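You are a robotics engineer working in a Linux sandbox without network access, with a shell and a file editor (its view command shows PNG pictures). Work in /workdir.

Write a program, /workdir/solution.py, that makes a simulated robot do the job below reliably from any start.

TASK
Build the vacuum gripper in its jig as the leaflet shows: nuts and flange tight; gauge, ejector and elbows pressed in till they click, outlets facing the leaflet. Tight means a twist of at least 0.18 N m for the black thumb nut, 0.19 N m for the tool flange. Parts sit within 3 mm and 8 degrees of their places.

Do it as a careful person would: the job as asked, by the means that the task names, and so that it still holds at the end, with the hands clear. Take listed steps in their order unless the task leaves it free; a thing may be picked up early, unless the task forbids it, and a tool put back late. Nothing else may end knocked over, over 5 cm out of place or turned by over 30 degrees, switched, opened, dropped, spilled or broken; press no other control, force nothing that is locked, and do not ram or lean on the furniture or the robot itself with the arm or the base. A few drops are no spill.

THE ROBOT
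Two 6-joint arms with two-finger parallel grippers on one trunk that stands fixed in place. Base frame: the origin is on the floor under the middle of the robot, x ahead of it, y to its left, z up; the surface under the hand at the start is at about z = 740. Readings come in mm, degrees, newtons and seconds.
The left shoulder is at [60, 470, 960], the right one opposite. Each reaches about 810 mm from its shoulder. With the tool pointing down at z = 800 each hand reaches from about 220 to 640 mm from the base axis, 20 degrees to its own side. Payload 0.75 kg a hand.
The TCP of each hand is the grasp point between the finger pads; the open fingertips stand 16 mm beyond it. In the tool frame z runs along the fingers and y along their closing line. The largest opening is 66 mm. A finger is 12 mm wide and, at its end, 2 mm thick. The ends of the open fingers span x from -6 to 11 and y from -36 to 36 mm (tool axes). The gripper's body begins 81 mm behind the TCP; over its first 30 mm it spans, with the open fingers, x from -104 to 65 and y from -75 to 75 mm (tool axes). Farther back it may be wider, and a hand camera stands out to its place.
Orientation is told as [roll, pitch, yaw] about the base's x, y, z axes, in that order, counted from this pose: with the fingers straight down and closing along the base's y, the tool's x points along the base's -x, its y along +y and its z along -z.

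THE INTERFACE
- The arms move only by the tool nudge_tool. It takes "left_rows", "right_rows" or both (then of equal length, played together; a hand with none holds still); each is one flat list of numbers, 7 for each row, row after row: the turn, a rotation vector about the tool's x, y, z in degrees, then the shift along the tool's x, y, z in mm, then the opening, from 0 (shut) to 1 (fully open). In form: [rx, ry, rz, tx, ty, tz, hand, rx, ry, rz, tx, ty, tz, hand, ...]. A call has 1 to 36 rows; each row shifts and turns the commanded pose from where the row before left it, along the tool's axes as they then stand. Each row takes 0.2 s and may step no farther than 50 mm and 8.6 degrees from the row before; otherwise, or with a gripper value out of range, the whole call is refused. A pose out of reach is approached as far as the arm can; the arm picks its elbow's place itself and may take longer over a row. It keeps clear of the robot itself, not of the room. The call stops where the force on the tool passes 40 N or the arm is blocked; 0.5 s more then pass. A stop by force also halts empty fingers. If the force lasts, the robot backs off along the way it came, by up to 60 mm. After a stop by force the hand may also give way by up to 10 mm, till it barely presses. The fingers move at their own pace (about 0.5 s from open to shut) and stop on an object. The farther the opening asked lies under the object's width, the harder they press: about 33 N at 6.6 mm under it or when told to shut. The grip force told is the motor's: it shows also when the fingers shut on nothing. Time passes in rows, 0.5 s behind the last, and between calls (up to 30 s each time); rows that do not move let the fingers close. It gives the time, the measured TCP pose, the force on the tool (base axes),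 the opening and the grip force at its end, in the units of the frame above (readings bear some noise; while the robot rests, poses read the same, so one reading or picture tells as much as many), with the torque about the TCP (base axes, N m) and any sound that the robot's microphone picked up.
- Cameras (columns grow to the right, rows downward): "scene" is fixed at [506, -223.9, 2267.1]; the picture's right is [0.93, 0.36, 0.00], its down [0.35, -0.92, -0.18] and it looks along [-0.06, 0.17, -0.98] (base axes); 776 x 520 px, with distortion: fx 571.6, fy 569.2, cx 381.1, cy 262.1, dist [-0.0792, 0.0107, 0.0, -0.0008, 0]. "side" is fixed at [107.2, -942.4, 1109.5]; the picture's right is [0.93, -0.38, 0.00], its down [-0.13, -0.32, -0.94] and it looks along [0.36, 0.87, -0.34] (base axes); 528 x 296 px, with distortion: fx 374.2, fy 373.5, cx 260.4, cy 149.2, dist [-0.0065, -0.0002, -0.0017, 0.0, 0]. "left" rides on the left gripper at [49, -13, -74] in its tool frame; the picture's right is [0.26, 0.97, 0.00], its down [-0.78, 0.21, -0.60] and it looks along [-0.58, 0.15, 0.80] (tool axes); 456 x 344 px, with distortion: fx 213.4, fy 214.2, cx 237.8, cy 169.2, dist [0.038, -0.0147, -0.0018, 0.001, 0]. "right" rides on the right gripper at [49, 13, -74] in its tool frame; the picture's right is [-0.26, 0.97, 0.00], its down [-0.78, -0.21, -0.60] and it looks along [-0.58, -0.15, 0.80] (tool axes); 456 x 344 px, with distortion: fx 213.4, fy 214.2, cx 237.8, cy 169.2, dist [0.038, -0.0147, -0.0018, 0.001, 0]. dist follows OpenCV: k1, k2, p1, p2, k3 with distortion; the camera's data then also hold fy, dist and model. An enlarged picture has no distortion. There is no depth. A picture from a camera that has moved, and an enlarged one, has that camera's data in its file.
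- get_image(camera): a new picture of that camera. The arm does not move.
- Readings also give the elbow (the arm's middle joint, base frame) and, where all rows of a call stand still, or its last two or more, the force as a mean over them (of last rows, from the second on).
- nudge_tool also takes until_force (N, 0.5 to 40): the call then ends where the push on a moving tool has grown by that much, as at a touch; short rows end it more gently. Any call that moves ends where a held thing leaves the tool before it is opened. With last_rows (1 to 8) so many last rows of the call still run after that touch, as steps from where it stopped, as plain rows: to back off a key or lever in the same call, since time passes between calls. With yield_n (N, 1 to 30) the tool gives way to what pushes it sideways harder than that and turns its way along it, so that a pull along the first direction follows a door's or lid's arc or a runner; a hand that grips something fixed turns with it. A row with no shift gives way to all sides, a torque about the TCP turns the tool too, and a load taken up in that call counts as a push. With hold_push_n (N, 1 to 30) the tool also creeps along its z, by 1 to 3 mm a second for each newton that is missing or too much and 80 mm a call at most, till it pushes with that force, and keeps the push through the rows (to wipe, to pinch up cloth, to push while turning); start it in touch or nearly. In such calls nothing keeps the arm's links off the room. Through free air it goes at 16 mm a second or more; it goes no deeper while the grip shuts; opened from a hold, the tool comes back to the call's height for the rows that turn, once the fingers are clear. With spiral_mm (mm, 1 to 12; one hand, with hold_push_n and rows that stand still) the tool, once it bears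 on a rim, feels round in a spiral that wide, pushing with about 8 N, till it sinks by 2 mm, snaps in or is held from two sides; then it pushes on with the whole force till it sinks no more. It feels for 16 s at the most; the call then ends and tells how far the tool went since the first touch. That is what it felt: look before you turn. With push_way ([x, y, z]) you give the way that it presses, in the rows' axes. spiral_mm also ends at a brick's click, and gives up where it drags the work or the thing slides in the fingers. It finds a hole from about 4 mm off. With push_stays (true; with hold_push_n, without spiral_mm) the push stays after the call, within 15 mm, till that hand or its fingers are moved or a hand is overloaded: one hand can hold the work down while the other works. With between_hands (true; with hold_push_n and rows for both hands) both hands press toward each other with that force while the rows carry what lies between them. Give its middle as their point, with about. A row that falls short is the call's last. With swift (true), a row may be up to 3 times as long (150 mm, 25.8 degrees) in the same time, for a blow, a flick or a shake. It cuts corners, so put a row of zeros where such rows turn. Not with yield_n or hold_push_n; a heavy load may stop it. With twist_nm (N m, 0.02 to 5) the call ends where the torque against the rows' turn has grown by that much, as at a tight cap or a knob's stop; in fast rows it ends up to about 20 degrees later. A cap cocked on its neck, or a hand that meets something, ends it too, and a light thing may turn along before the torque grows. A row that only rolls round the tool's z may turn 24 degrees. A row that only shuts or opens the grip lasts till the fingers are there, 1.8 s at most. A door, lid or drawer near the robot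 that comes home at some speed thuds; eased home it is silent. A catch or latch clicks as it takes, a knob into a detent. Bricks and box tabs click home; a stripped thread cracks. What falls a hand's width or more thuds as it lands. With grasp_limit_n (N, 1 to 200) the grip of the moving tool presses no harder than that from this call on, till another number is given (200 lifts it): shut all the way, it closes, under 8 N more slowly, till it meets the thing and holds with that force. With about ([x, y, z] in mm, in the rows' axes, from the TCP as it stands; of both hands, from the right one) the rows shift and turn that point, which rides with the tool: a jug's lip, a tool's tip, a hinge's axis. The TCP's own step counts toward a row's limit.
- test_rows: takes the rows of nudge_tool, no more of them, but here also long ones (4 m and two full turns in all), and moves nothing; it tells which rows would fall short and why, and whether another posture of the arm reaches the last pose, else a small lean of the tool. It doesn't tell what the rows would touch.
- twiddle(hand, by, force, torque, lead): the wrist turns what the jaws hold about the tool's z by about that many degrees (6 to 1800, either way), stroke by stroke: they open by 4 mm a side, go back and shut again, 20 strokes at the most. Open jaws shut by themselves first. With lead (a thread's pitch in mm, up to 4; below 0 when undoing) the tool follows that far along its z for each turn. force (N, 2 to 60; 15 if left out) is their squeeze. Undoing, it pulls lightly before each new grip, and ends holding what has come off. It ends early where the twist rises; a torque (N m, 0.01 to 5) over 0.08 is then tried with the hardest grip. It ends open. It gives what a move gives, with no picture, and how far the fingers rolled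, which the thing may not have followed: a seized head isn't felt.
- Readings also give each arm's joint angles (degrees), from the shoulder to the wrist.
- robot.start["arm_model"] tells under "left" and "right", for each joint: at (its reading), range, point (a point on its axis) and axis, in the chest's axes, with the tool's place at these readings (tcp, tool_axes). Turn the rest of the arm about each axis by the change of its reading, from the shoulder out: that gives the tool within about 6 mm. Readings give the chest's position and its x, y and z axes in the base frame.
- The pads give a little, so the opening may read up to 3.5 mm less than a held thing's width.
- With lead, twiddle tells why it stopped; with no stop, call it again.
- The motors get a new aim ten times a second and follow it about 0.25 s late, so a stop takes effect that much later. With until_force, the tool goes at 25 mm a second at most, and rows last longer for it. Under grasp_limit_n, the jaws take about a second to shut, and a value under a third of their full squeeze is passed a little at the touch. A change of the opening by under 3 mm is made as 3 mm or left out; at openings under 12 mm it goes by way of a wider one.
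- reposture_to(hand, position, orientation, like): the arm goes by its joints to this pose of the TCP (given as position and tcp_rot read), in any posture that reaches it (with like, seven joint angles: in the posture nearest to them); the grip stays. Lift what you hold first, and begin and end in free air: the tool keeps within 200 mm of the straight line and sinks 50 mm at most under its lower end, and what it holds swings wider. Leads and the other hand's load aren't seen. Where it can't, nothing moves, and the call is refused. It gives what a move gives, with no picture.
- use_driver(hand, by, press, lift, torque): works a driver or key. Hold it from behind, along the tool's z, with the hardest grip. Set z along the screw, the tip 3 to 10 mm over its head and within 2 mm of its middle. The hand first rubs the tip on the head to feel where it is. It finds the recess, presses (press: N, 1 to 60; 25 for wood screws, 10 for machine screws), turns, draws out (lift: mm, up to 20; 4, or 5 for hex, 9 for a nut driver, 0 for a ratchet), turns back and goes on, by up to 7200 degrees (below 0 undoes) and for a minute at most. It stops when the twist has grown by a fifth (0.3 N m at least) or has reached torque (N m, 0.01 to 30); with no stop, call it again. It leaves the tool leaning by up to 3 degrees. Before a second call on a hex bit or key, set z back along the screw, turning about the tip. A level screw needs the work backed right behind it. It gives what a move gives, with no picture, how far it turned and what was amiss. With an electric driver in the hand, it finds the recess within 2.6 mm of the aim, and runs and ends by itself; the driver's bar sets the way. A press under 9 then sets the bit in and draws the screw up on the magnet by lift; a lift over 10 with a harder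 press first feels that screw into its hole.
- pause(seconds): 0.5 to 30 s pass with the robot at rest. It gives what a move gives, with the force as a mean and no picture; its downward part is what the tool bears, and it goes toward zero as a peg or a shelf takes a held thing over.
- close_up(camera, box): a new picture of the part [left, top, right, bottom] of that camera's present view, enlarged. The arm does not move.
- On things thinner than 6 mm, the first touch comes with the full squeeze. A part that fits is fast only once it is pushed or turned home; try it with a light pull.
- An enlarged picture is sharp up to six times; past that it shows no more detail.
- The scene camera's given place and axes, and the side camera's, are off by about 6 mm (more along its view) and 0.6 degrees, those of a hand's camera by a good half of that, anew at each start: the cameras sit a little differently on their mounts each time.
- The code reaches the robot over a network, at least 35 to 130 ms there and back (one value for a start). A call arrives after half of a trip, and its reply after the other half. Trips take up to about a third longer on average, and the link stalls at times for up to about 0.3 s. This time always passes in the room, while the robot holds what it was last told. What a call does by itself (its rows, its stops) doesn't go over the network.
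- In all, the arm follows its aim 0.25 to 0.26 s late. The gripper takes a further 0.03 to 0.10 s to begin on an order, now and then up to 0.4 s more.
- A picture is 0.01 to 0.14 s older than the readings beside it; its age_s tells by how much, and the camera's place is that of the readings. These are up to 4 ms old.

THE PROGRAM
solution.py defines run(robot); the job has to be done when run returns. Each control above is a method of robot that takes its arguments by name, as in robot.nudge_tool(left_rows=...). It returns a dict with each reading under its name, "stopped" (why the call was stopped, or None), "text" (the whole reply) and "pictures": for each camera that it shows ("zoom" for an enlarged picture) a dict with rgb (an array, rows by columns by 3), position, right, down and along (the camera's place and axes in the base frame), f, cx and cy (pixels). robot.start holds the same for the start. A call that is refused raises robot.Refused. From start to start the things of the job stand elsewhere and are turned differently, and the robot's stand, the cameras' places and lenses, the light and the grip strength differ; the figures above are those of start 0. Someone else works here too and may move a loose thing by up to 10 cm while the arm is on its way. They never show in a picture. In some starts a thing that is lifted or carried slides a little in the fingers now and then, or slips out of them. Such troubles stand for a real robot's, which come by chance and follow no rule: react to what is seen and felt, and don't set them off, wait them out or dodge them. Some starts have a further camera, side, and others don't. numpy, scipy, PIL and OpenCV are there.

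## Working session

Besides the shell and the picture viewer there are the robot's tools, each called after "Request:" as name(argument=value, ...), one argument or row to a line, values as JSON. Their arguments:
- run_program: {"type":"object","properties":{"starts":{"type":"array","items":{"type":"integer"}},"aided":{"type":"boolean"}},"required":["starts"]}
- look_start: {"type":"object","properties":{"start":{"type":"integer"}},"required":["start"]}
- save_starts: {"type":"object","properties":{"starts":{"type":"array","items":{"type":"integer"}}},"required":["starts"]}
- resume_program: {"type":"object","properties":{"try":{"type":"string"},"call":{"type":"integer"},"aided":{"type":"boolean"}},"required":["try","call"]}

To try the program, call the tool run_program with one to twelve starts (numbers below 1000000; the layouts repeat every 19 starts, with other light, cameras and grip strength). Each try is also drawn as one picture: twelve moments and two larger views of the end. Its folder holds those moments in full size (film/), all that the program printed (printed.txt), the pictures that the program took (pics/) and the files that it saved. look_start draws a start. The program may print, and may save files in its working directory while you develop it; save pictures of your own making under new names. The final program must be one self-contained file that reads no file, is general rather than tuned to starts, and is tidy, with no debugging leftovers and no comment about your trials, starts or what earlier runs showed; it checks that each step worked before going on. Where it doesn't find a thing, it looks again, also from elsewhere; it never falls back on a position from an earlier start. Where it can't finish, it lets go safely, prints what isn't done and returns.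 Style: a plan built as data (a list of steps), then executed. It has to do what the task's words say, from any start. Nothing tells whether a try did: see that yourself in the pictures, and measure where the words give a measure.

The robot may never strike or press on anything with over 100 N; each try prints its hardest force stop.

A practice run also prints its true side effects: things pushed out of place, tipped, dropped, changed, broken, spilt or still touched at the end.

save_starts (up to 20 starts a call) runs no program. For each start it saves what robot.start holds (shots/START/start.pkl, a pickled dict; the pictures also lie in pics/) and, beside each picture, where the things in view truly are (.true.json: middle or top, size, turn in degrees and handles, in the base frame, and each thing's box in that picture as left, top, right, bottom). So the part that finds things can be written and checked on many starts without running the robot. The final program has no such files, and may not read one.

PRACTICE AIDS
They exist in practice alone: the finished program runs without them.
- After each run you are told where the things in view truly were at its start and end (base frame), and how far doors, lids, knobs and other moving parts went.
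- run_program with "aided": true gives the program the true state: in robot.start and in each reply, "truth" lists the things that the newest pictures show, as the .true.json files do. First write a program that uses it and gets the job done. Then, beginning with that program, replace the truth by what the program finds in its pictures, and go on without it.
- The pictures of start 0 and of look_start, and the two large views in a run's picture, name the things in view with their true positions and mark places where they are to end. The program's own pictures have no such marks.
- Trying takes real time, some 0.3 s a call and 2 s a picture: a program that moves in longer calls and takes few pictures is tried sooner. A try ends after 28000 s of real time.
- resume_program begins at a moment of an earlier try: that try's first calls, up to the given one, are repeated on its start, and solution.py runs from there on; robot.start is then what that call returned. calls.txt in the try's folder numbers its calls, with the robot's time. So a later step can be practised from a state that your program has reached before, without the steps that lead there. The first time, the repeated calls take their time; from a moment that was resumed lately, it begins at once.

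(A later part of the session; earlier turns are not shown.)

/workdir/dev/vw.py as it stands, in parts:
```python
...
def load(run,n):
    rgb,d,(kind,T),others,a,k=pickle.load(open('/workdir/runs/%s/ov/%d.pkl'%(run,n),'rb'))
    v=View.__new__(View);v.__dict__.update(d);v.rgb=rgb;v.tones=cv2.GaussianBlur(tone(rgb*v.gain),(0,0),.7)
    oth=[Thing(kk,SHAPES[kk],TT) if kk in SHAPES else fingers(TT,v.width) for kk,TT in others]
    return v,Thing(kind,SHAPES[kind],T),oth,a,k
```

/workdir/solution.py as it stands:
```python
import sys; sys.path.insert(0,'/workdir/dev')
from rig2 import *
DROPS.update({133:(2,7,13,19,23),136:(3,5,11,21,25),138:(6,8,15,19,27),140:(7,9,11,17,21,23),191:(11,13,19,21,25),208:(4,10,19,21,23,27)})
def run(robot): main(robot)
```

```bash
cd /workdir; for s in 133 138 191; do echo "== $s"; awk '/STEP 11/,/Not done/' runs/040_start$s/out.txt | cut -c1-190 | grep -v "inspect\|held\|nudge_tool\] stopped" | head -48; done
```

```text
== 133
STEP 11 place the nut at -45 mm  call 667 t 808 real 932 cpu 79
  hop c667 nut right g1 lean 12/12 from [ 528. -389.    0.] to [404.   2.  97.] yaw 59
    #66 measure nut 0.77 n272 [-0.1  2.   1.8  0.2 -0.1  0. ]
    lower c676 n3 take left 0.3 [ 1.7  0.5 -0.3  0.  -0.4  0.1] F[-3.7 -1.   3.4] M[ 0.03  0.13 -0.07] w41.9
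    #71 locate work 0.83 n75 [-0.8 -0.1  0.3 -0.  -0.4  0.2]
    lower c699 n12 insert left 3.3 [-0.4 -1.2 -3.3 -0.4  0.2  0.1] F[5.6 6.4 9.9] M[-0.06  0.35  0.08] w26.2
    #72 locate work 0.99 n90 [-1.4  0.   0.8  0.  -0.3  0.1]
    #73 examine nut 0.86 n246 [-0.2  0.2  0.7 -0.1 -0.1 -0. ]
STEP 12 tighten the nut at -45 mm  call 704 t 861 real 995 cpu 80
    #74 locate work 0.95 n138 [-0.8  0.7  0.6 -0.  -0.2 -0.1]
    screw left 12 155.0 togo -84 free 0.10 119:0.13 84:0.12 71:0.14 1s:-0.01 0.10 0.13 0.15 0.18 0.23 0.19 0.19 0.19 46s:-0.06 0.47
    #75 locate work 0.90 n143 [-2.6  0.2  5.5 -0.4 -0.3 -0.3]
    #76 examine nut 0.82 n248 [-1.   0.7  2.3 -0.9  0.5 -0. ]
STEP 13 place the nut at +45 mm  call 906 t 1300 real 1519 cpu 83
  hop c906 nut left g2 lean 12/12 from [ 221. -102.    0.] to [404.  92.  97.] yaw -135
    #77 measure nut 0.83 n230 [ 0.4  1.3  1.1  0.1 -0.  -0. ]
    lower c917 n4 take left -2.1 [ 0.6 -2.5  2.1 -0.4  0.3 -0. ] F[-5.3 12.5  2.2] M[-0.02 -0.03  0.09] w42.2
  DROP nut from [ 221. -102.  120.] call 922
    [923 nudge_tool] heard: thud
!!! place the nut at +45 mm: dropped ['transfer', 'bring', 'travel'] call 924
  survey c944 jig(403,47) hol(378,-299) lea(741,-17) gau(243,-402) fla(307,93) eje(467,-187/90) elb(251,2/89) nut(585,-389) elb(300,-514/89) nut(312,-149) nut(236,-132)
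  hop c944 nut left g4 lean 22/22 from [ 237. -132.    0.] to [404.  92.  97.] yaw -165
    #81 measure nut 0.80 n245 [ 0.5  1.6  0.8 -0.  -0.  -0. ]
    lower c955 n5 take left -2.7 [ 0.4 -1.7  2.7 -0.6  0.1 -0.1] F[-5.8 13.2  2.6] M[-0.02 -0.03  0.15] w41.9
    #84 locate work 0.99 n90 [-1.5  1.1  2.  -0.8 -0.  -0.6]
    lower c978 n9 insert left -1.4 [ 2.  -0.8  1.4  0.1 -0.9 -0.1] F[-4.   5.8  1.1] M[ 0.06 -0.01  0.1 ] w26.2
    #85 locate work 0.95 n171 [-1.9  0.1  4.3 -1.1 -0.4 -0.6]
    #86 examine nut 0.86 n231 [ 0.9 -0.8 -8.3  0.5  0.8 -0. ]
!!! place the nut at +45 mm: the nut does not sit in its place ['transfer', 'insert', 'confirm'] call 983
    #87 locate work 0.97 n175 [-1.6  1.1  2.4 -1.4  0.1 -0.8]
    #88 examine nut 0.22 n251 [ 0.3 -0.9 -7.2 -0.9  2.7 -0.1]
    #89 examine nut 0.13 n260 [ 0.2  0.3  0.6 -0.8  0.1 -0. ]
    #90 examine nut 0.15 n260 [ 0.2  0.1 -4.6 -0.8 -0.2  0. ]
  survey c1004 jig(403,47) hol(378,-299) lea(741,-17) gau(243,-402) fla(307,93) eje(467,-187/90) elb(251,2/89) nut(585,-389) elb(300,-514/89) nut(312,-149)
  hop c1004 nut right g6 lean 33/33 from [ 586. -390.    0.] to [404.  92.  97.] yaw -150
    #91 measure nut 0.80 n246 [ 0.4  0.9  2.1  0.1 -0.1  0. ]
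    lower c1014 n4 take left -0.2 [1.9 0.4 0.2 0.1 0.3 0.4] F[ 5.3 -0.8 -2.5] M[0.04 0.04 0.11] w41.3
    #96 locate work 0.94 n115 [-1.8  1.3  1.5 -1.6 -0.1 -0.8]
    lower c1036 n7 insert left 10.5 [ -0.9  -1.3 -10.5   0.1   0.7   0.2] F[ 5.4 12.   5.6] M[-0.02  0.11 -0.09] w26.2
    lower c1053 n13 insert left 10.6 [ -0.2   0.4 -10.6  -0.2  -0.4  -0.3] F[-4.4 -8.4  5.6] M[-0.1   0.07 -0.23] w26.2
    lower c1070 n9 insert left 10.6 [ -1.1  -1.6 -10.6   0.2   0.5  -0. ] F[ 5.7 11.8  6.5] M[-0.07  0.03 -0.11] w26.2
    lower c1085 n10 insert left 10.7 [ -0.7  -1.  -10.7  -0.4   0.3  -0.2] F[1.1 4.9 5.8] M[-0.17  0.06 -0.02] w26.2
    lower c1106 n13 insert left 10.5 [ -0.8  -0.9 -10.5  -0.2   0.4  -0. ] F[ 4.8 10.3  9. ] M[-0.14  0.05  0.02] w26.2
    lower c1124 n10 insert left 10.6 [ -0.3  -1.1 -10.6  -0.    0.7   0.4] F[ -4.7 -11.7   6. ] M[0.06 0.   0.09] w26.2
    lower c1140 n8 insert left 10.6 [ -0.1  -0.9 -10.6  -0.1   0.2  -0.1] F[ 3.5 10.2  6.4] M[-0.14  0.07 -0.06] w26.2
    lower c1157 n12 insert left 10.5 [ -0.8  -0.7 -10.5  -0.4   0.4   0.1] F[ 6.7 11.3  7. ] M[-0.19 -0.01 -0.06] w26.2
    lower c1171 n6 insert left 10.6 [ -1.1  -0.5 -10.6  -0.3   0.1  -0.1] F[-1.2 -2.8  6.8] M[ 0.03 -0.08 -0.04] w26.2
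    lower c1191 n12 insert left 10.6 [  0.4   0.1 -10.6   0.1   0.4   0.4] F[-2.9 -6.5  6.8] M[-0.12 -0.08 -0.01] w26.2
== 138
STEP 11 place the nut at -45 mm  call 607 t 718 real 822 cpu 90
  hop c607 nut left g3 lean 22/22 from [220. -77.   0.] to [382. 114.  97.] yaw -75
    #71 measure nut 0.68 n258 [ 1.   0.6  0.2  0.1 -0.1  0. ]
    #72 measure nut 0.72 n258 [ 0.8  0.4  0.9  0.5 -0.9  0. ]
    lower c618 n4 take left -3.1 [ 1.6 -3.3  3.1 -0.8  0.1 -0.1] F[-5.4 13.9  3. ] M[-0.09  0.    0.12] w41.2
    #77 locate work 0.76 n70 [-1.2  0.2 -0.1 -0.2 -0.2 -0.1]
    lower c644 n13 insert left 3.2 [-0.4  0.7 -3.2 -0.1  0.5 -0.2] F[-2.8  2.7  7.1] M[-0.2  -0.05  0.  ] w26.4
    #78 locate work 0.98 n124 [-1.1  0.2  0.9  0.2 -0.  -0. ]
    #79 examine nut 0.81 n257 [ 0.2 -0.   0.7  0.  -0.  -0. ]
STEP 12 tighten the nut at -45 mm  call 649 t 770 real 880 cpu 91
    #80 locate work 1.00 n107 [-1.  -0.2  1.  -0.   0.  -0.2]
    screw left 0 305.0 togo -30 free 0.14 67:0.12 237:0.17 67:0.13 238:0.13 67:0.19 237:0.13 66:0.17 237:0.14 30:0.15 36:0.12 46s:-0.15 0.36 0.42 0.47
    #81 locate work 1.00 n111 [-0.6 -0.7  0.7  0.4 -0.4 -0.2]
    #82 examine nut 0.86 n249 [-0.3  0.3  1.6  0.   0.4  0. ]
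STEP 13 place the nut at +45 mm  call 731 t 997 real 1188 cpu 94
  hop c731 nut left g6 lean 33/33 from [ 282. -167.    0.] to [382. 204.  97.] yaw 89
    #83 measure nut 0.89 n244 [-0.1  0.8  0.7  0.   0.  -0. ]
    lower c739 n4 take left -1.1 [ 0.4 -0.4  1.1 -0.3 -0.1 -0.2] F[-5.5 10.9  3.7] M[ 0.1   0.03 -0.02] w42.0
    #86 locate work 0.99 n115 [-0.   1.2  0.5 -0.4  0.  -0.4]
    lower c763 n12 insert left 3.0 [ 0.1  0.9 -3.   0.4  0.1  0. ] F[-5.3  1.9 11.6] M[-0.06  0.36 -0.08] w26.4
    #87 locate work 0.99 n166 [ 0.5  1.2  0.6 -0.5  0.1 -0.4]
    #88 examine nut 0.87 n252 [-0.1 -0.5  1.4  0.8 -0.6  0. ]
STEP 14 tighten the nut at +45 mm  call 768 t 1041 real 1234 cpu 95
    #89 locate work 0.93 n122 [-0.   0.   0.9  0.3 -0.1 -0.3]
    screw left 0 305.0 togo -20 free 0.13 238:0.15 66:0.20 237:0.10 67:0.18 237:0.17 67:0.11 237:0.20 67:0.20 239:0.11 30:0.11 35:0.09 40s:-0.26 0.36 0.51
    #90 locate work 0.96 n131 [-0.9  0.2  0.8  0.1 -0.3 -0. ]
    #91 examine nut 0.90 n247 [-0.5  0.1  1.5  0.   0.3  0. ]
STEP 15 place the nut at -135 mm  call 845 t 1265 real 1485 cpu 97
  hop c845 nut right g1 lean 12/12 from [ 550. -209.    0.] to [382.  24.  97.] yaw 14
    #92 measure nut 0.77 n264 [-1.6 -0.1  1.7  0.1 -0.1  0. ]
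    lower c858 n5 take left -0.7 [-0.4 -0.3  0.7  0.1  0.1 -0. ] F[-11.1  -5.8   2.2] M[ 0.08  0.02 -0.14] w42.0
  DROP nut from [ 551. -207.  105.] call 862
!!! place the nut at -135 mm: dropped ['transfer', 'bring', 'travel'] call 864
  survey c884 jig(382,159) hol(405,-186) lea(726,28) eje(551,226/90) gau(325,-68) elb(586,72/90) elb(520,-331/89) nut(578,-203) nut(213,-243) fla(236,146)
  hop c884 nut right g1 lean 12/12 from [ 579. -203.    0.] to [382.  24.  97.] yaw 44
    #94 measure nut 0.66 n247 [-1.1 -0.3  1.7 -0.1 -0.  -0. ]
    #95 measure nut 0.75 n259 [-1.   1.   0.6  4.7  4.  -0. ]
    lower c893 n4 take left -1.3 [ 1.2  0.4  1.3  0.  -0.6  0.1] F[-11.   -5.8   3.3] M[-0.1   0.03  0.01] w42.0
    #102 locate work 0.88 n57 [-1.8 -0.1  0.7  0.1 -0.3  0. ]
    lower c913 n9 insert left 7.1 [-0.3 -0.9 -7.1  0.1  0.4 -0. ] F[1.6 0.6 6.7] M[-0.17  0.13  0.05] w26.7
    lower c929 n8 insert left 7.5 [-0.  -0.2 -7.5 -0.3  0.1  0. ] F[-2.7 -2.7  6.1] M[ 0.09  0.08 -0.08] w26.7
    lower c944 n9 insert left -0.1 [-0.6  1.4  0.1  0.1 -0.3  0.1] F[-2.  -5.6  1.2] M[ 0.   -0.07  0.03] w26.7
    #105 locate work 0.86 n72 [-1.3  0.1  0.7 -0.  -0.2  0.1]
    #106 examine nut 0.11 n248 [-0.9 -0.4  0.8  1.2 -0.4  0. ]
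!!! place the nut at -135 mm: the nut does not sit in its place ['transfer', 'insert', 'confirm'] call 949
    #107 locate work 0.89 n177 [-0.6 -0.5 -0.5  0.3 -0.2  0. ]
    #108 examine nut 0.81 n247 [ 1.4  0.  -6.2  0.7 -1.9 -0. ]
    #109 examine nut 0.12 n249 [1.8 0.5 5.8 0.7 2.1 0. ]
== 191
STEP 11 place the nut at -45 mm  call 672 t 873 real 950 cpu 74
  hop c672 nut right g0 lean 0/0 from [ 285. -265.    0.] to [421. -99.  97.] yaw -74
    #78 measure nut 0.83 n250 [-0.1  1.1  1.   0.  -0.1 -0. ]
    lower c684 n4 take left -0.7 [-0.2  1.3  0.7 -0.1 -0.1  0.1] F[-4.2 -2.9  2.4] M[-0.08  0.08 -0.04] w41.8
  DROP nut from [ 290. -258.   99.] call 688
!!! place the nut at -45 mm: dropped ['transfer', 'bring', 'travel'] call 690
  survey c708 jig(421,-53) hol(446,-399) lea(769,-174) gau(339,-592) fla(248,-162) eje(334,-330/89) nut(490,-569) nut(542,-240) elb(615,-269/89) elb(315,-456/89) nut(253,-355) nut(278,-248/8
  hop c708 nut right g0 lean 0/0 from [ 543. -240.    0.] to [421. -99.  97.] yaw -44
    #82 measure nut 0.84 n255 [-0.6  0.5  2.4 -0.1 -0.2  0. ]
    lower c721 n5 take left -2.4 [ 1.6 -0.4  2.4  0.  -0.5  0.2] F[-8.1 -4.4  2.6] M[-0.03 -0.05 -0.02] w42.0
    #89 locate work 0.96 n78 [-0.9 -0.7  1.5 -0.  -0.1 -0.2]
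    lower c742 n11 insert left 2.9 [-0.3 -0.3 -2.9 -0.3 -0.1 -0.1] F[-6.4 -5.9  7.6] M[ 0.09 -0.1  -0.12] w26.6
    #90 locate work 1.00 n150 [-1.4 -0.6  1.6  0.2 -0.1 -0.1]
    #91 examine nut 0.91 n249 [ 0.3  0.8  0.7 -0.9  0.4  0. ]
STEP 12 tighten the nut at -45 mm  call 747 t 959 real 1066 cpu 86
    #92 locate work 0.98 n118 [-1.3 -0.3  2.   0.1 -0.1  0.1]
    screw right 0 305.0 togo -23 free 0.11 237:0.09 67:0.10 237:0.09 67:0.13 237:0.09 67:0.13 237:0.09 67:0.12 238:0.08 30:0.08 36:0.12 41s:-0.22 0.37 0.42
    #93 locate work 0.94 n125 [-1.3 -0.4  1.3 -0.  -0.6 -0. ]
    #94 examine nut 0.92 n249 [-0.9  0.3  1.6  0.1  0.3  0. ]
STEP 13 place the nut at +45 mm  call 817 t 1170 real 1337 cpu 88
  hop c817 nut right g1 lean 12/12 from [ 491. -570.    0.] to [421.  -9.  97.] yaw 45
    #95 measure nut 0.81 n252 [-1.1  2.   2.1  0.1 -0.  -0. ]
    lower c829 n4 take left -0.5 [ 2.3 -0.7  0.5 -0.3 -0.4  0.1] F[-4.9  1.1  3. ] M[0.01 0.06 0.01] w39.8
  DROP nut from [ 495. -559.  157.] call 835
    [836 nudge_tool] heard: thud
!!! place the nut at +45 mm: dropped ['transfer', 'bring', 'travel'] call 837
  survey c856 jig(421,-53) hol(446,-399) lea(769,-174) gau(339,-592) fla(248,-162) eje(334,-330/89) elb(315,-456/89) elb(615,-269/89) nut(526,-527) nut(253,-355) nut(278,-248/89)
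  hop c856 nut right g1 lean 12/12 from [ 526. -527.    0.] to [421.  -9.  97.] yaw 75
    #97 measure nut 0.58 n272 [-0.4 -0.1  1.9 -0.   0.   0. ]
    #98 measure nut 0.76 n270 [-0.   2.1  2.2  5.8 -0.4 -0. ]
    lower c866 n5 take left -0.3 [-0.9 -0.1  0.3 -0.2  0.1 -0.2] F[0.9 1.2 2.7] M[ 0.03  0.05 -0.03] w42.0
    #105 locate work 0.93 n59 [-0.9  0.3  1.2 -0.3 -0.2 -0.2]
    lower c890 n13 insert left -0.9 [0.3 0.  0.9 0.1 0.2 0.2] F[ 1.7 -0.1  2.5] M[-0.13  0.04 -0.1 ] w26.2
    #106 locate work 0.98 n108 [-0.8  0.3  1.2 -0.4 -0.1 -0.3]
    #107 examine nut 0.18 n272 [-0.7 -1.7  4.2  1.7 -0.5  0. ]
!!! place the nut at +45 mm: the nut does not sit in its place ['transfer', 'insert', 'confirm'] call 895
    #108 locate work 0.92 n170 [-0.1  0.2  0.  -0.1 -0.3 -0.2]
    #109 examine nut 0.15 n248 [-0.1 -0.5 -0.5 -1.  -0.6 -0. ]
    #110 examine nut 0.14 n258 [1.9 0.2 2.  1.  1.7 0. ]
    #111 examine nut 0.15 n259 [ 1.8  0.7 -3.  -0.4  1.6 -0. ]
  survey c918 jig(421,-53) hol(446,-399) lea(769,-174) gau(339,-592) fla(248,-162) eje(335,-330/89) elb(615,-269/89) elb(315,-456/89) nut(253,-355) nut(278,-248/89)
  hop c918 nut right g2 lean 12/12 from [ 253. -355.    0.] to [421.  -9.  97.] yaw -89
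    #112 measure nut 0.82 n251 [ 0.   1.7  0.9 -0.  -0.  -0. ]
    lower c926 n4 take left -0.3 [ 0.  -0.7  0.3  0.1  0.2 -0.2] F[0.2 1.2 2.7] M[-0.04  0.12  0.01] w41.2
    #115 locate work 0.96 n230 [-0.7  0.2  0.6 -0.3 -0.3 -0.2]
    lower c951 n10 insert left 9.0 [-0.2 -0.7 -9.  -0.3  0.6  0.2] F[5.3 5.7 7.7] M[0.1  0.16 0.03] w26.6
    lower c963 n8 insert left 9.5 [-0.9 -0.7 -9.5 -0.2 -0.1 -0.2] F[-2.9 -3.4  7.1] M[ 0.06  0.07 -0.12] w26.6
    lower c977 n6 insert left 9.5 [-0.7 -0.9 -9.5 -0.2  0.3 -0. ] F[ 6.2  7.  10.3] M[-0.04  0.15  0.17] w26.6
```

```bash
cd /workdir; cat dev/rig2.py; cat dev/sh.py; cat dev/stub.sh; cat dev/build.py; ls runs/040_start138/ov | head -5; ls runs/040_start138/pics | head -8; ls runs/040_start138/pics | wc -l
```

```text
import os
os.environ['OMP_NUM_THREADS']=os.environ['OPENBLAS_NUM_THREADS']='1'
"""dev harness: logs, overlays, checkpoints."""
import dv, traceback, os, functools
from dv import *
LOG=open('out.txt','w');SHEET=[];RB=[None];VERB=set()
def log(*a): print(*a,file=LOG,flush=True)
class Proxy:
    def __init__(s,robot): s._r=robot;s.start=robot.start;s.Refused=robot.Refused;s.calls=0;s.t=0;s.tr=[];RB[0]=s
    def __getattr__(s,n):
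        f=getattr(s._r,n)
        def g(**k):
            r=f(**k);s.calls+=1;s.t=r.get('t',s.t);s.last=r
            extra=[l for l in r['text'].splitlines() if not l.startswith(('t:','left_','right_','chest','left joints','right joints','stops so far'))] if n not in('get_image','close_up') else []
            if extra: log('    [%d %s]'%(s.calls,n),' | '.join(extra)[:200])
            return r
        return g
def pic(im,txt):
    os.makedirs('ov',exist_ok=True);cv2.imwrite('ov/%d.jpg'%len(SHEET),label(im,'%d %s'%(len(SHEET),txt))[...,::-1]);SHEET.append(0)
_track=dv.track;REC=[True];LAST=[]
def rtrack(views,thing,others,*a,**k):
    f=_track(views,thing,others,*a,**k)
    if REC[0]:
        t=thing.at(f.T);c=a[1][:3,3] if thing.kind=='work' else thing.middle;d=to_twist(shift(*-c)@f.T@inverse(thing.T)@shift(*c))
        log('    #%d %s %s %.2f n%d'%(len(SHEET),sys._getframe(1).f_code.co_name,thing.kind,f.share,f.count),d.round(1))
        pic(show(views[0],[t],others),'%s %.2f'%(thing.kind,f.share))
        if 'views' in VERB or f.share<.55: pickle.dump((views[0].rgb,{k:v for k,v in views[0].__dict__.items() if k not in('rgb','tones')},(thing.kind,thing.T),[(o.kind,o.T) for o in others],a,k),open('ov/%d.pkl'%(len(SHEET)-1),'wb'))
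    return f
dv.track=rtrack
def wrap_(cls,name,before=None,after=None,quiet=False):
    f=getattr(cls,name)
    @functools.wraps(f)
    def g(s,*a,**k):
        if before: before(s,*a,**k)
        old=REC[0];REC[0]=old and not quiet
        try: r=f(s,*a,**k)
        finally: REC[0]=old
        if after: after(s,r,*a,**k)
        return r
    setattr(cls,name,g)
wrap_(Cell,'search',after=lambda s,r,k:log('  search',k,r[0].middle,tilt(r[0].T)),quiet=True)
_st=dv.stitch
def rst(tiles):
    v=_st(tiles)
    if len(tiles)==1: pickle.dump((cv2.imencode('.jpg',v.rgb,[1,97])[1],v.eye),open('hscan%d.pkl'%RB[0].calls,'wb'))
    return v
dv.stitch=rst
def lean(h): return round(180-tilt(h))
def fm(a): return 'F%s M%s w%.1f'%(np.array(a.force),np.array(a.moment),a.width)
def surveyed(s,r): log('  survey c%d'%RB[0].calls,' '.join('%s(%d,%d%s)'%(t.kind[:3],*t.middle[:2],'/%d'%tilt(t.T) if tilt(t.T)>3 else '') for t in s.besides(*s.placed.values())))
wrap_(Cell,'survey',after=surveyed,quiet=True)
_scan=dv.scan
def rscan(robot):
    v=_scan(robot);pickle.dump((cv2.imencode('.jpg',v.rgb,[1,97])[1],v.eye),open('scan%d.pkl'%RB[0].calls,'wb'));return v
dv.scan=rscan
wrap_(Cell,'calibrate',after=lambda s,r,a:log('  cal',a.side,len(a.sightings),a.errors.round(1)),quiet=True)
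wrap_(Builder,'transfer',before=lambda s,p,h:log('  hop c%d %s %s g%d lean %d/%d from %s to %s yaw %d'%(RB[0].calls,p.kind,h.arm.side,GRASPS[p.kind].index(h.grasp),lean(h.start@h.grasp.hand),lean(h.end@h.grasp.hand),h.start[:3,3].round(),h.end[:3,3].round(),heading(h.end[:,0]))))
wrap_(Builder,'pull',before=lambda s,p,h:log('  pull',h.arm.side,lean(h.start@h.grasp.hand),h.start[:3,3].round(),h.end[:3,3].round()))
wrap_(Cell,'inspect',after=lambda s,r,a,g:log('    held',to_twist(g.hand@a.load.T).round(1),'w%.1f'%a.width))
def lowered(a,r,goal,pt,*x):
    if sys._getframe(2).f_code.co_name!='take_hold' or 'screw' in VERB: log('    lower c%d n%d %s left %.1f'%(RB[0].calls,RB[0].calls-a.c0,sys._getframe(2).f_code.co_name,r),a.miss(goal,pt).round(1),fm(a))
wrap_(Arm,'lower',before=lambda a,*x:setattr(a,'c0',RB[0].calls),after=lowered)
def sent(a,r,cmds,**k):
    RB[0].tr.append((RB[0].calls,a.side,sys._getframe(2).f_code.co_name,sys._getframe(3).f_code.co_name,np.array(cmds[-1])-cmds[0],a.q,a.hand,a.hand@a.load.T if a.load else None,np.r_[a.force,a.moment],a.width))
wrap_(Arm,'send',after=sent)
wrap_(Arm,'press',before=lambda a,*x:setattr(a,'c0',RB[0].calls),after=lambda a,r,*x:log('    press c%d n%d'%(RB[0].calls,RB[0].calls-a.c0),a.clicked,'Fz',[round(t[8][2]) for t in RB[0].tr if t[0]>a.c0]))
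def preswing(s,*a,**k): s.y0=s.yaw
def swung(s,r,end,pace,lift=0,**k):
    if k: s.__dict__.setdefault('lg',[]).append('%d%s:%.2f'%(s.y0-s.yaw,'s' if r else '',s.twist()))
    elif not lift: s.__dict__.setdefault('lg',[]).append('%.2f'%s.twist())
wrap_(Screwing,'swing',before=preswing,after=swung)
_srun=Screwing.run
def srun(s,first,last):
    try: return _srun(s,first,last)
    finally: log('    screw',s.arm.side,lean(s.grasp.hand),first-last,'togo %d free %.2f'%(s.to_go,np.median(s.free_twists)),' '.join(s.__dict__.get('lg',[])[-14:]))
Screwing.run=srun
def save(b,name):
    rb=b.robot;b.robot=None
    for a in b.arms: a.robot=None
    pickle.dump((b,rb.calls),open(name+'.pkl','wb'));b.robot=rb
    for a in b.arms: a.robot=rb
PRE={};_perform=dv.perform;STOP=[None];T0=time.time()
class Halt(Exception): pass
def rperform(b,step):
    i=PLAN.index(step);pickle.dump(RB[0].tr,open('trace.pkl','wb'));save(b,'ck%d'%i)
    if i==STOP[0]: raise Halt
    if i in PRE: PRE[i](b)
    log('STEP %d %s  call %d t %.0f real %.0f cpu %.0f'%(i,step,RB[0].calls,RB[0].t,time.time()-T0,time.process_time()));return _perform(b,step)
dv.perform=rperform
def rprint(*a):
    e=sys.exc_info()[2];where=[f.name for f in traceback.extract_tb(e) if 'src' in f.filename][-3:] if e else ''
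    print(*a);log('!!!',*a,where,'call',RB[0].calls)
dv.print=rprint
def main(robot,resume=None,stop=None,fix=None):
    robot=Proxy(robot);STOP[0]=stop
    try:
        if resume:
            b,robot.calls=pickle.load(open('/workdir/runs/%s/ck%d.pkl'%resume,'rb'));b.robot=robot
            for a in b.arms: a.robot=robot
            robot.start=pickle.load(open('/workdir/runs/%s/start.pkl'%resume[0],'rb'))
        else: b=Builder(robot)
        pickle.dump(robot.start,open('start.pkl','wb'))
        if fix: fix(b)
        work(b,PLAN[resume[1] if resume else 0:])
    except Halt: pass
    except Exception: log(traceback.format_exc());print('EXC')
    pickle.dump(robot.tr,open('trace.pkl','wb'));log('END call %d t %.0f real %.0f'%(robot.calls,robot.t,time.time()-T0))
DROPS={};CUR=[None];DONE=set()
def which(robot):
    import glob
    for f in glob.glob('/workdir/shots/*/start.pkl'):
        n=int(f.split('/')[-2])
        if n in DROPS and np.allclose(pickle.load(open(f,'rb'))['pictures']['scene']['position'],robot.start['pictures']['scene']['position']): return n
_bring=Builder.bring
def dbring(s,arm,grasp,goal,height):
    if 'n' not in DROPS: DROPS['n']=which(RB[0])
    i=CUR[0]
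    if i in DROPS.get(DROPS['n'],()) and i not in DONE:
        DONE.add(i);rows=np.random.default_rng(i+DROPS['n']).integers(1,7)
        def mv(path,opening=None):
            del arm.move;arm.follow(path[:rows]);log('  DROP',arm.load.kind,'from',(arm.hand@arm.load.T)[:3,3].round(),'call',RB[0].calls)
            arm.grip(min(arm.width+20,OPEN));arm.grip(0);raise Trouble('dropped')
        arm.move=mv
    return _bring(s,arm,grasp,goal,height)
Builder.bring=dbring
_rp=dv.perform
def dperform(b,step): CUR[0]=PLAN.index(step);return _rp(b,step)
dv.perform=dperform
import sys,glob,cv2;sys.path.insert(0,'/workdir/dev')
from plt import grid
ims=[]
for a in sys.argv[1:]:
    if not a.replace('-','').isdigit(): d=glob.glob('/workdir/runs/%s*'%a.rstrip(':'))[0];continue
    for n in range(int(a.split('-')[0]),int(a.split('-')[-1])+1): ims.append(cv2.imread('%s/ov/%d.jpg'%(d,n))[...,::-1])
n=len(ims);w=456 if n<=9 else 340
grid([cv2.resize(i,(w,w*344//456),interpolation=cv2.INTER_AREA) for i in ims],min(n,3 if n<=9 else 4),'/tmp/sh.png')
#!/bin/bash
# usage: stub.sh 'args of main'
cat > /workdir/solution.py <<F
import sys; sys.path.insert(0,'/workdir/dev')
from rig2 import *
$2
def run(robot): main(robot$1)
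F
import glob
s='\n\n'.join(open(f).read().strip('\n')+'\n' for f in sorted(glob.glob('/workdir/src/*.py')))
open('/workdir/solution.py','w').write(s);print(len(s.splitlines()),'lines')
0.jpg
1.jpg
10.jpg
100.jpg
101.jpg
000_left.json
000_left.png
000_right.json
000_right.png
000_scene.json
000_scene.png
000_side.json
000_side.png
620
```

```bash
cd /workdir; cat src/c_vision.py
```

```text
# ---------------------------------------------------------------------------- pictures

def tone(rgb):
    """Brightness and two colour differences."""
    mix = np.array([[1 / 3, 1.2, -0.6], [1 / 3, -1.2, -0.6], [1 / 3, 0.0, 1.2]], np.float32)
    return np.asarray(rgb, np.float32) @ mix


class View:
    """A picture and the camera that took it."""

    def __init__(self, rgb, T, focal, centre, distortion=(0, 0, 0, 0, 0)):
        self.rgb, self.T = rgb, T
        self.focal, self.centre = np.array(focal, float), np.array(centre, float)
        self.distortion = np.array(distortion, float)
        self.size = np.array(rgb.shape[1::-1])
        self.tones = None

    @classmethod
    def of(cls, picture):
        axes = np.array([picture['right'], picture['down'], picture['along']], float).T
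        T = pose(Rotation.from_matrix(axes).as_matrix(), picture['position'] - BENCH)
        return cls(picture['rgb'], T, (picture['f'], picture.get('fy', picture['f'])),
                   (picture['cx'], picture['cy']), picture.get('dist', np.zeros(5)))

    @property
    def eye(self):
        return self.T[:3, 3]

    def project(self, points):
        local = (np.asarray(points, float) - self.eye) @ self.T[:3, :3]
        x, y = (local[..., i] / np.maximum(local[..., 2], 1.0) for i in (0, 1))
        k1, k2, p1, p2, k3 = self.distortion
        r = np.minimum(x * x + y * y, 2.5)
        gain = 1 + r * (k1 + r * (k2 + r * k3))
        bent = np.stack([x * gain + 2 * p1 * x * y + p2 * (r + 2 * x * x),
                         y * gain + 2 * p2 * x * y + p1 * (r + 2 * y * y)], -1)
        return bent * self.focal + self.centre

    def rays(self, pixels):
        flat = (np.asarray(pixels, float).reshape(-1, 2) - self.centre) / self.focal
        if self.distortion.any() and len(flat):
            flat = cv2.undistortPoints(flat[:, None], np.eye(3), self.distortion)[:, 0]
        return unit(np.c_[flat, np.ones(len(flat))] @ self.T[:3, :3].T)

    def on_plane(self, pixels, height=0.0):
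        rays = self.rays(pixels)
        return self.eye + rays * (height - self.eye[2]) / np.minimum(rays[:, 2:], -1e-3)

    def scale(self, point):
        """Pixels for each mm at that point."""
        return self.focal[0] / max((point - self.eye) @ self.T[:3, 2], 20.0)

    def holds(self, pixels, margin=3):
        return ((pixels > margin) & (pixels < self.size - 1 - margin)).all(-1)

    def balance(self, bench_colour):
        """Scales the colours so that the bench top gets its reference colour."""
        self.gain = np.float32(np.array(BEIGE) / np.maximum(bench_colour, 20))
        self.tones = cv2.GaussianBlur(tone(self.rgb * self.gain), (0, 0), 0.7)

    def expect(self, colours):
        """The tones that these colours take in this picture."""
        return tone(np.minimum(colours, 255 * self.gain))

    def sample(self, pixels, image=None):
        grid = np.asarray(pixels, np.float32).reshape(len(pixels), -1, 2)
        image = self.tones if image is None else image
        values = cv2.remap(image, grid[..., 0], grid[..., 1], cv2.INTER_LINEAR, borderMode=cv2.BORDER_REPLICATE)
        return values.reshape(pixels.shape[:-1] + (3,))


def cast(eye, rays, things):
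    """For each ray: how far it goes, the colour it meets and the index of that thing (-1: the bench)."""
    depth = np.where(rays[:, 2] < -1e-3, -eye[2] / np.minimum(rays[:, 2], -1e-3), 1e6)
    colour = np.tile(np.array(BEIGE, float), (len(rays), 1))
    owner = np.full(len(rays), -1)
    for index, thing in enumerate(things):
        origin, ways = carry(inverse(thing.T), eye), rays @ thing.T[:3, :3]
        offsets = thing.shape.centres - origin
        near = (ways @ offsets.T > 0) & ((offsets ** 2).sum(1) - (ways @ offsets.T) ** 2 < thing.shape.radii ** 2)
        for k in np.flatnonzero(near.any(0)):
            solid, chosen = thing.shape.solids[k], np.flatnonzero(near[:, k])
            slope = ways[chosen] @ solid.normals.T
            reach = (solid.offsets - solid.normals @ origin) / np.where(abs(slope) < 1e-9, 1e-9, slope)
            entries = np.where(slope < 0, reach, -np.inf)
            entry = entries.max(1)
            hit = (entry > 0) & (entry < np.where(slope >= 0, reach, np.inf).min(1)) & (entry < depth[chosen])
            upward = solid.normals[entries[hit].argmax(1)] @ thing.T[2, :3]
            chosen = chosen[hit]
            depth[chosen], owner[chosen] = entry[hit], index
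            colour[chosen] = solid.side + (solid.top - solid.side) * np.maximum(upward, -0.3)[:, None]
    return depth, colour, owner


@dataclass
class Outline:
    """Points on the visible edges of a thing (in its frame), with their normals and contrasts in a picture."""
    points: np.ndarray
    pixels: np.ndarray
    normals: np.ndarray
    contrasts: np.ndarray


def outline(view, thing, others, most=400):
    shape = thing.shape
    eye = carry(inverse(thing.T), view.eye)
    facing = ((eye - shape.edge_ends[:, :1]) * shape.edge_normals).sum(-1) > 0
    ends = shape.edge_ends[(facing[:, 0] != facing[:, 1]) | (facing.all(1) & shape.edge_sharp)]
    tips = view.project(carry(thing.T, ends))
    lengths = norm(ends[:, 1] - ends[:, 0]) * (view.holds(tips, -view.size[0]).any(1))
    total = np.r_[0, np.cumsum(lengths)]
    count = int(np.clip(total[-1] * view.scale(thing.T[:3, 3]) / 2.5, 20, most))
    along = (np.arange(count) + 0.5) / count * total[-1]
    which = np.clip(np.searchsorted(total, along) - 1, 0, len(ends) - 1)
    ways = unit(ends[which, 1] - ends[which, 0])
    points = ends[which, 0] + ways * (along - total[which])[:, None]
    placed = carry(thing.T, points)
    pixels = view.project(placed)
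    normals = unit(view.project(carry(thing.T, points + 0.05 * ways)) - pixels)[:, ::-1] * [1, -1]
    keep = view.holds(pixels)
    points, placed, pixels, normals = points[keep], placed[keep], pixels[keep], normals[keep]
    sides = np.r_[pixels + 1.2 * normals, pixels - 1.2 * normals, pixels]
    depth, colour, _ = cast(view.eye, view.rays(sides), [thing, *others])
    ahead, behind, _ = np.split(view.expect(colour), 3)
    beyond = (depth - np.tile(norm(placed - view.eye), 3)).reshape(3, -1)
    leeway = 3 + 4 / view.scale(thing.middle)
    keep = (beyond[2] > -0.8) & (beyond[:2].min(0) > -leeway) & (norm(ahead - behind) > 22)
    return Outline(points[keep], pixels[keep], normals[keep], (ahead - behind)[keep])


def match_edges(view, line, reach):
    """Searches along each normal for the expected contrast; gives the offsets and which were found."""
    spacing = max(0.5, reach / 10)
    steps = np.arange(-np.ceil(reach / spacing) - 2, np.ceil(reach / spacing) + 3) * spacing
    strip = view.sample(line.pixels[:, None] + steps[:, None] * line.normals[:, None])
    rise = (strip[:, 2:] - strip[:, :-2]) / (2 * spacing)
    slope = (rise * unit(line.contrasts)[:, None]).sum(-1)
    before, here, after = slope[:, :-2], slope[:, 1:-1], slope[:, 2:]
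    steps, enough = steps[2:-2], 1.5 + 0.03 * norm(line.contrasts)[:, None]
    peaks = (here >= before) & (here > after) & (here > enough) & (here > 0.4 * norm(rise[:, 1:-1]))
    merit = peaks * np.minimum(here, 5 * enough) * np.exp(-(steps / reach) ** 2)
    pick = np.arange(len(merit)), merit.argmax(1)
    bend = np.minimum(before[pick] - 2 * here[pick] + after[pick], -1e-6)
    offsets = steps[pick[1]] + spacing * np.clip(0.5 * (before[pick] - after[pick]) / bend, -1, 1)
    return offsets, merit[pick] > 0


def slide_outline(view, line, reach):
    """The shift, up to reach pixels, that lays an outline best on the picture's edges. Hue counts more than shade."""
    spacing, stress = max(1.0, reach / 16), np.float32([0.45, 1, 1])
    blurred = cv2.GaussianBlur(view.tones, (0, 0), 0.7 * spacing) * stress
    steps = np.arange(-reach, reach + 0.1, spacing)
    shifts = np.stack(np.meshgrid(steps, steps), -1).reshape(-1, 2)
    few = slice(None, None, len(line.pixels) // 150 + 1)
    spots, across = line.pixels[few, None] + shifts, spacing * line.normals[few, None]
    rise = view.sample(spots + across, blurred) - view.sample(spots - across, blurred)
    agree = (rise * unit(line.contrasts[few] * stress)[:, None]).sum(-1) / (norm(rise) + 10)
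    merit = (agree * view.holds(spots)).mean(0) * (1 - 0.08 * (norm(shifts) / reach) ** 2)
    return shifts[merit.argmax()], merit.max()


@dataclass
class Fit:
    """A measured pose, the share of the outline that was found and the information about its twist."""
    T: np.ndarray
    share: float = 0.0
    count: int = 0
    information: np.ndarray = None


def track(views, thing, others, spread, frame=None, search=0.0, reach=2.5):
    """Fits the pose of a thing to its edges in the pictures.

    spread tells how far it may be off, as a twist in frame (at its middle, with the world's axes,
    unless given). search is how far to look for it first, reach how far to look for each edge.
    """
    frame = shift(*thing.middle) if frame is None else frame
    spread, local = np.array(spread, float), inverse(frame) @ thing.T
    placed = lambda twist: frame @ from_twist(twist) @ local
    twist, fit = np.zeros(6), Fit(thing.T)
    for stage in ([search] if search else []) + [reach, 0.6 * reach, 0.4 * reach, 0.0, 0.0]:
        rough = bool(search) and stage == search
        search, moved, data, count = 0.0, thing.at(placed(twist)), [], 0
        for view in views:
            line = outline(view, moved, others)
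            if len(line.points) < 8:
                continue
            window = max(max(stage, 0.7) * view.scale(moved.middle), 2.0)
            if rough:
                offsets = line.normals @ slide_outline(view, line, window)[0]
                found, window = np.ones(len(offsets), bool), 4.0
            else:
                offsets, found = match_edges(view, line, window)
            count += len(found)
            data.append((view, line.points[found], line.normals[found],
                         (line.pixels * line.normals).sum(1)[found] + offsets[found], np.full(found.sum(), window)))
        if sum(len(item[1]) for item in data) < 8:
            return Fit(thing.T)
        windows = np.concatenate([item[4] for item in data])

        def misfit(twist):
            T = placed(twist)
            return np.concatenate([(view.project(carry(T, points)) * normals).sum(1) - aims
                                   for view, points, normals, aims, _ in data])

        errors = misfit(twist)
        slopes = np.stack([misfit(twist + 0.01 * e) - errors for e in np.eye(6)], 1) / 0.01
        step = np.zeros(6)
        for width in (1.0, 0.5, 0.3, 0.25):
            weights = 1 / (1 + ((errors + slopes @ step) / (width * windows)) ** 2) / (0.25 * windows) ** 2
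            weights *= min(1.0, 40 / len(weights))
            information = slopes.T @ (slopes * weights[:, None])
            step = -np.linalg.solve(information + np.diag(spread ** -2), slopes.T @ (weights * errors) + twist / spread ** 2)
        twist = twist + step
        fit = Fit(placed(twist), (abs(errors + slopes @ step) < 0.6 * windows).sum() / count, count, information)
    return fit
```

```bash
cd /workdir; python3 dev/sh.py 040_start138: 92 94 95 040_start191: 95 97 98 040_start133: 77 81 86
```

```text
(no output)
```

View /tmp/sh.png

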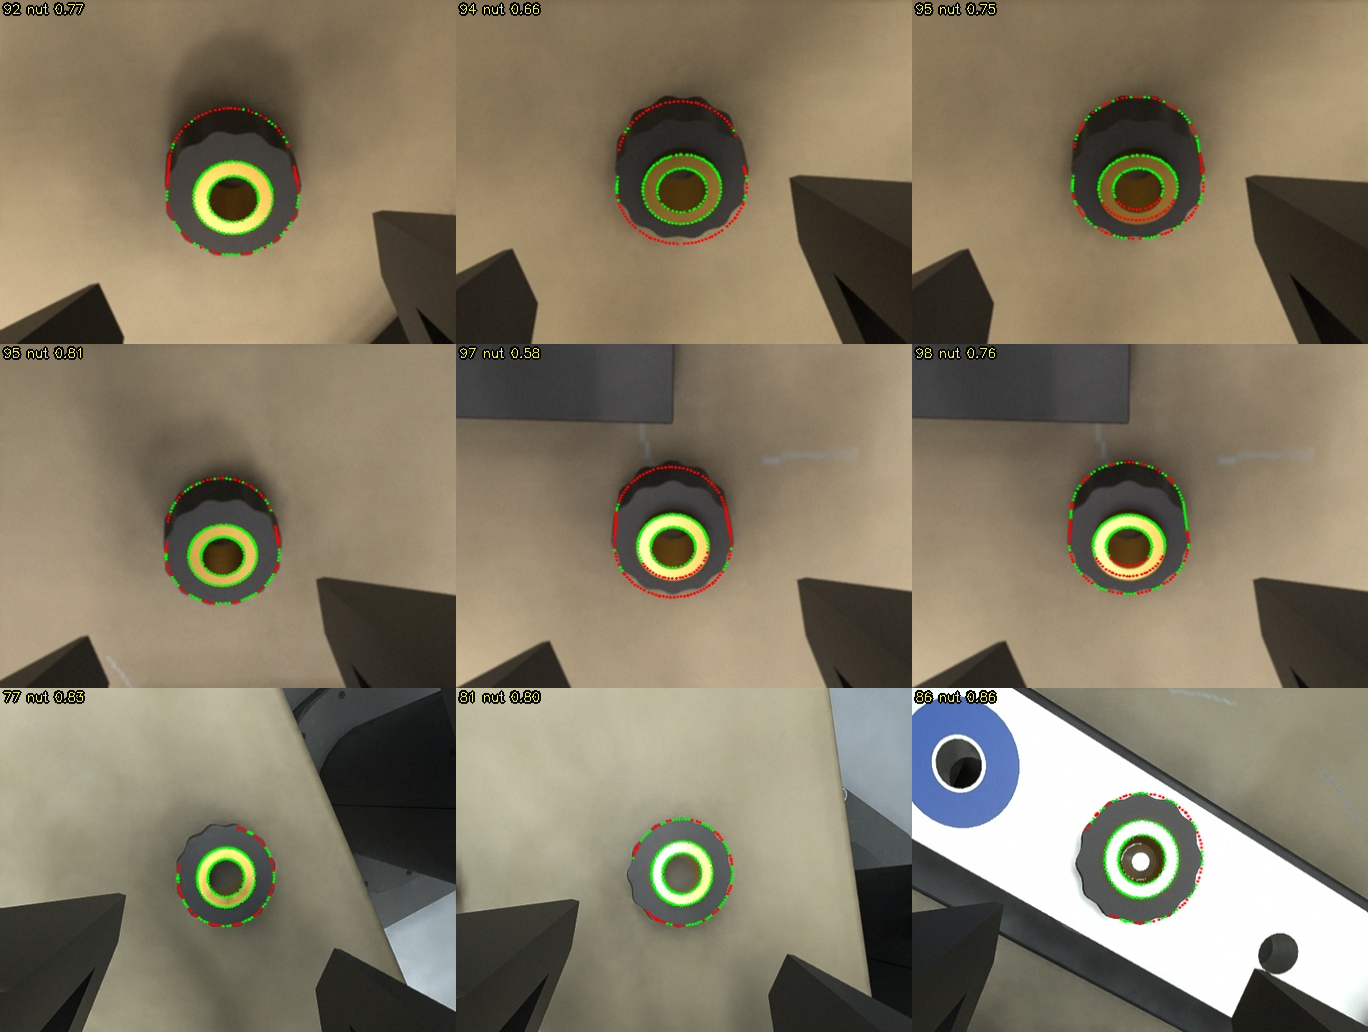

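```bash
cd /workdir; ls runs/040_start138/pics | tail -12; sed -n 884,900p runs/040_start138/calls.txt | cut -c1-150; cat dev/pp.py; cat dev/dv.py | head -40; python3 - <<'EOF'
import json,glob
f=sorted(glob.glob('/workdir/runs/040_start138/pics/*zoom*.json'))[-1];print(f,json.load(open(f)))
EOF
awk '/STEP 15/,/STEP 16/' runs/040_start138/out.txt | cut -c1-150 | head -40
```

```text
943_zoom.json
943_zoom.png
952_zoom.json
952_zoom.png
954_zoom.json
954_zoom.png
956_right.json
956_right.png
972_zoom.json
972_zoom.png
988_zoom.json
988_zoom.png
884 1309.9 s close_up
885 1324.2 s nudge_tool
886 1328.2 s nudge_tool
887 1328.3 s close_up
888 1329.8 s nudge_tool
889 1330.5 s nudge_tool
890 1331.3 s nudge_tool
891 1332.1 s nudge_tool
892 1332.8 s nudge_tool
893 1333.6 s nudge_tool
894 1334.6 s nudge_tool
895 1335.9 s nudge_tool
896 1336.0 s close_up
897 1340.7 s nudge_tool
898 1340.8 s close_up
899 1341.9 s nudge_tool
900 1342.0 s get_image
import sys,glob,cv2;sys.path.insert(0,'/workdir/dev')
from plt import grid
ims=[]
for a in sys.argv[1:]:
    if not a.isdigit(): d=glob.glob('/workdir/runs/%s'%a.rstrip(':'))[0];continue
    f=glob.glob('%s/pics/%s_*.png'%(d,a.zfill(3)))[0];im=cv2.resize(cv2.imread(f),(456,344),interpolation=cv2.INTER_AREA)
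    cv2.putText(im,a,(4,18),0,.6,(0,255,255),2);ims.append(im[...,::-1])
n=len(ims);w=456 if n<=9 else 340
grid([cv2.resize(i,(w,w*344//456),interpolation=cv2.INTER_AREA) for i in ims],min(n,3 if n<=9 else 4),'/tmp/sh.png')
import sys, glob, pickle, time
sys.path.insert(0,'/workdir/dev')
for _f in sorted(glob.glob('/workdir/src/*.py')): exec(compile(open(_f).read(),_f,'exec'))
from plt import grid, panel
np.set_printoptions(precision=2,suppress=True,linewidth=200)
def show(view,things,others=(),k=1.,crop=None,dots=True):
    im=view.rgb
    x0=y0=0
    if crop is not None:
        c=view.project(crop[0]);r=crop[1]*view.scale(np.array(crop[0]));x0,y0=c-r;k=crop[2]/(2*r)
        im=cv2.warpAffine(im,np.array([[k,0,(.5-x0)*k-.5],[0,k,(.5-y0)*k-.5]]),(crop[2],crop[2]),flags=cv2.INTER_CUBIC)
    else: im=cv2.resize(im,None,fx=k,fy=k,interpolation=cv2.INTER_CUBIC if k>=1 else cv2.INTER_AREA)
    im=np.ascontiguousarray(im)
    for t in things:
        line=outline(view,t,[o for o in list(things)+list(others) if o is not t])
        if not len(line.points): continue
        off,ok=match_edges(view,line,2.)
        for (u,v),g in zip(line.pixels,ok&(abs(off)<1.2)):
            cv2.circle(im,(int(round(((u-x0+.5)*k-.5)*4)),int(round(((v-y0+.5)*k-.5)*4))),3,(0,255,0) if g else (255,0,0),-1,cv2.LINE_AA,2)
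    return im
def label(im,t):
    im=np.ascontiguousarray(im);cv2.putText(im,t,(3,13),0,.42,(0,0,0),3);cv2.putText(im,t,(3,13),0,.42,(255,255,0),1);return im
/workdir/runs/040_start138/pics/988_zoom.json {'position': [305.7, -24.7, 919.3], 'right': [-0.5207, 0.849, 0.0891], 'down': [0.5096, 0.2254, 0.8304], 'along': [0.6849, 0.4778, -0.5501], 'f': 630.5, 'cx': 253.0, 'cy': 309.3, 'age_s': 0.074}
STEP 15 place the nut at -135 mm  call 845 t 1265 real 1485 cpu 97
  hop c845 nut right g1 lean 12/12 from [ 550. -209.    0.] to [382.  24.  97.] yaw 14
    #92 measure nut 0.77 n264 [-1.6 -0.1  1.7  0.1 -0.1  0. ]
    lower c858 n5 take left -0.7 [-0.4 -0.3  0.7  0.1  0.1 -0. ] F[-11.1  -5.8   2.2] M[ 0.08  0.02 -0.14] w42.0
    #93 inspect nut 0.90 n230 [-0.5  0.3  0.7  0.3 -0.2 -0. ]
    held [ 0.2  0.2  1.2 -0.2 -0.1 -0.3] w26.7
  DROP nut from [ 551. -207.  105.] call 862
!!! place the nut at -135 mm: dropped ['transfer', 'bring', 'travel'] call 864
  survey c884 jig(382,159) hol(405,-186) lea(726,28) eje(551,226/90) gau(325,-68) elb(586,72/90) elb(520,-331/89) nut(578,-203) nut(213,-243) fla(236,
  hop c884 nut right g1 lean 12/12 from [ 579. -203.    0.] to [382.  24.  97.] yaw 44
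    #94 measure nut 0.66 n247 [-1.1 -0.3  1.7 -0.1 -0.  -0. ]
    #95 measure nut 0.75 n259 [-1.   1.   0.6  4.7  4.  -0. ]
    lower c893 n4 take left -1.3 [ 1.2  0.4  1.3  0.  -0.6  0.1] F[-11.   -5.8   3.3] M[-0.1   0.03  0.01] w42.0
    #96 inspect nut 0.54 n231 [-0.4  0.4 -0.8  3.4  4.8  0.1]
    #97 inspect nut 0.58 n231 [-0.6  0.6 -0.6  4.5  5.3  0.4]
    #98 inspect nut 0.58 n231 [-0.   0.   0.   0.1 -0.   0.1]
    held [-1.   0.2  0.5  0.5  5.4  0.2] w26.7
    #99 inspect nut 0.73 n231 [-0.3 -0.1  0.2 -0.2  0.8  0.1]
    #100 inspect nut 0.73 n231 [-0.4 -0.2  0.3 -0.3  1.1  0.4]
    #101 inspect nut 0.74 n231 [ 0.   0.  -0.   0.1  0.   0.1]
    held [-1.3  0.3  0.7  0.8  6.1  0.3] w26.7
    #102 locate work 0.88 n57 [-1.8 -0.1  0.7  0.1 -0.3  0. ]
    lower c913 n9 insert left 7.1 [-0.3 -0.9 -7.1  0.1  0.4 -0. ] F[1.6 0.6 6.7] M[-0.17  0.13  0.05] w26.7
    #103 inspect nut 0.77 n227 [-0.2 -0.1  0.2 -0.1  0.4  0.1]
    held [-1.5  0.4  0.9  1.1  6.5  0.4] w26.7
    lower c929 n8 insert left 7.5 [-0.  -0.2 -7.5 -0.3  0.1  0. ] F[-2.7 -2.7  6.1] M[ 0.09  0.08 -0.08] w26.7
    #104 inspect nut 0.76 n228 [ 0.   0.  -0.1 -0.1  0.1  0.1]
    held [-1.5  0.4  0.9  1.1  6.7  0.4] w26.7
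    lower c944 n9 insert left -0.1 [-0.6  1.4  0.1  0.1 -0.3  0.1] F[-2.  -5.6  1.2] M[ 0.   -0.07  0.03] w26.7
    #105 locate work 0.86 n72 [-1.3  0.1  0.7 -0.  -0.2  0.1]
    #106 examine nut 0.11 n248 [-0.9 -0.4  0.8  1.2 -0.4  0. ]
!!! place the nut at -135 mm: the nut does not sit in its place ['transfer', 'insert', 'confirm'] call 949
    #107 locate work 0.89 n177 [-0.6 -0.5 -0.5  0.3 -0.2  0. ]
    #108 examine nut 0.81 n247 [ 1.4  0.  -6.2  0.7 -1.9 -0. ]
    #109 examine nut 0.12 n249 [1.8 0.5 5.8 0.7 2.1 0. ]
    #110 examine nut 0.08 n258 [-1.2  1.3 -3.7 -0.8 -2.  -0. ]
  survey c974 jig(382,159) nut(382,24) hol(405,-186) lea(726,28) eje(551,226/90) gau(325,-68) elb(586,72/90) elb(520,-331/89) nut(213,-243) fla(236,14
  hop c974 nut left g0 lean 2/0 from [383.  24.  91.] to [382.  24.  97.] yaw 179
    #111 measure nut 0.78 n252 [-0.7 -0.5 -0.7  0.1 -0.1  0. ]
    lower c983 n4 take left -3.2 [-0.   0.2  3.2 -0.1 -0.2 -0.1] F[ 3.7 -5.5  0.6] M[0.07 0.11 0.12] w41.5
```

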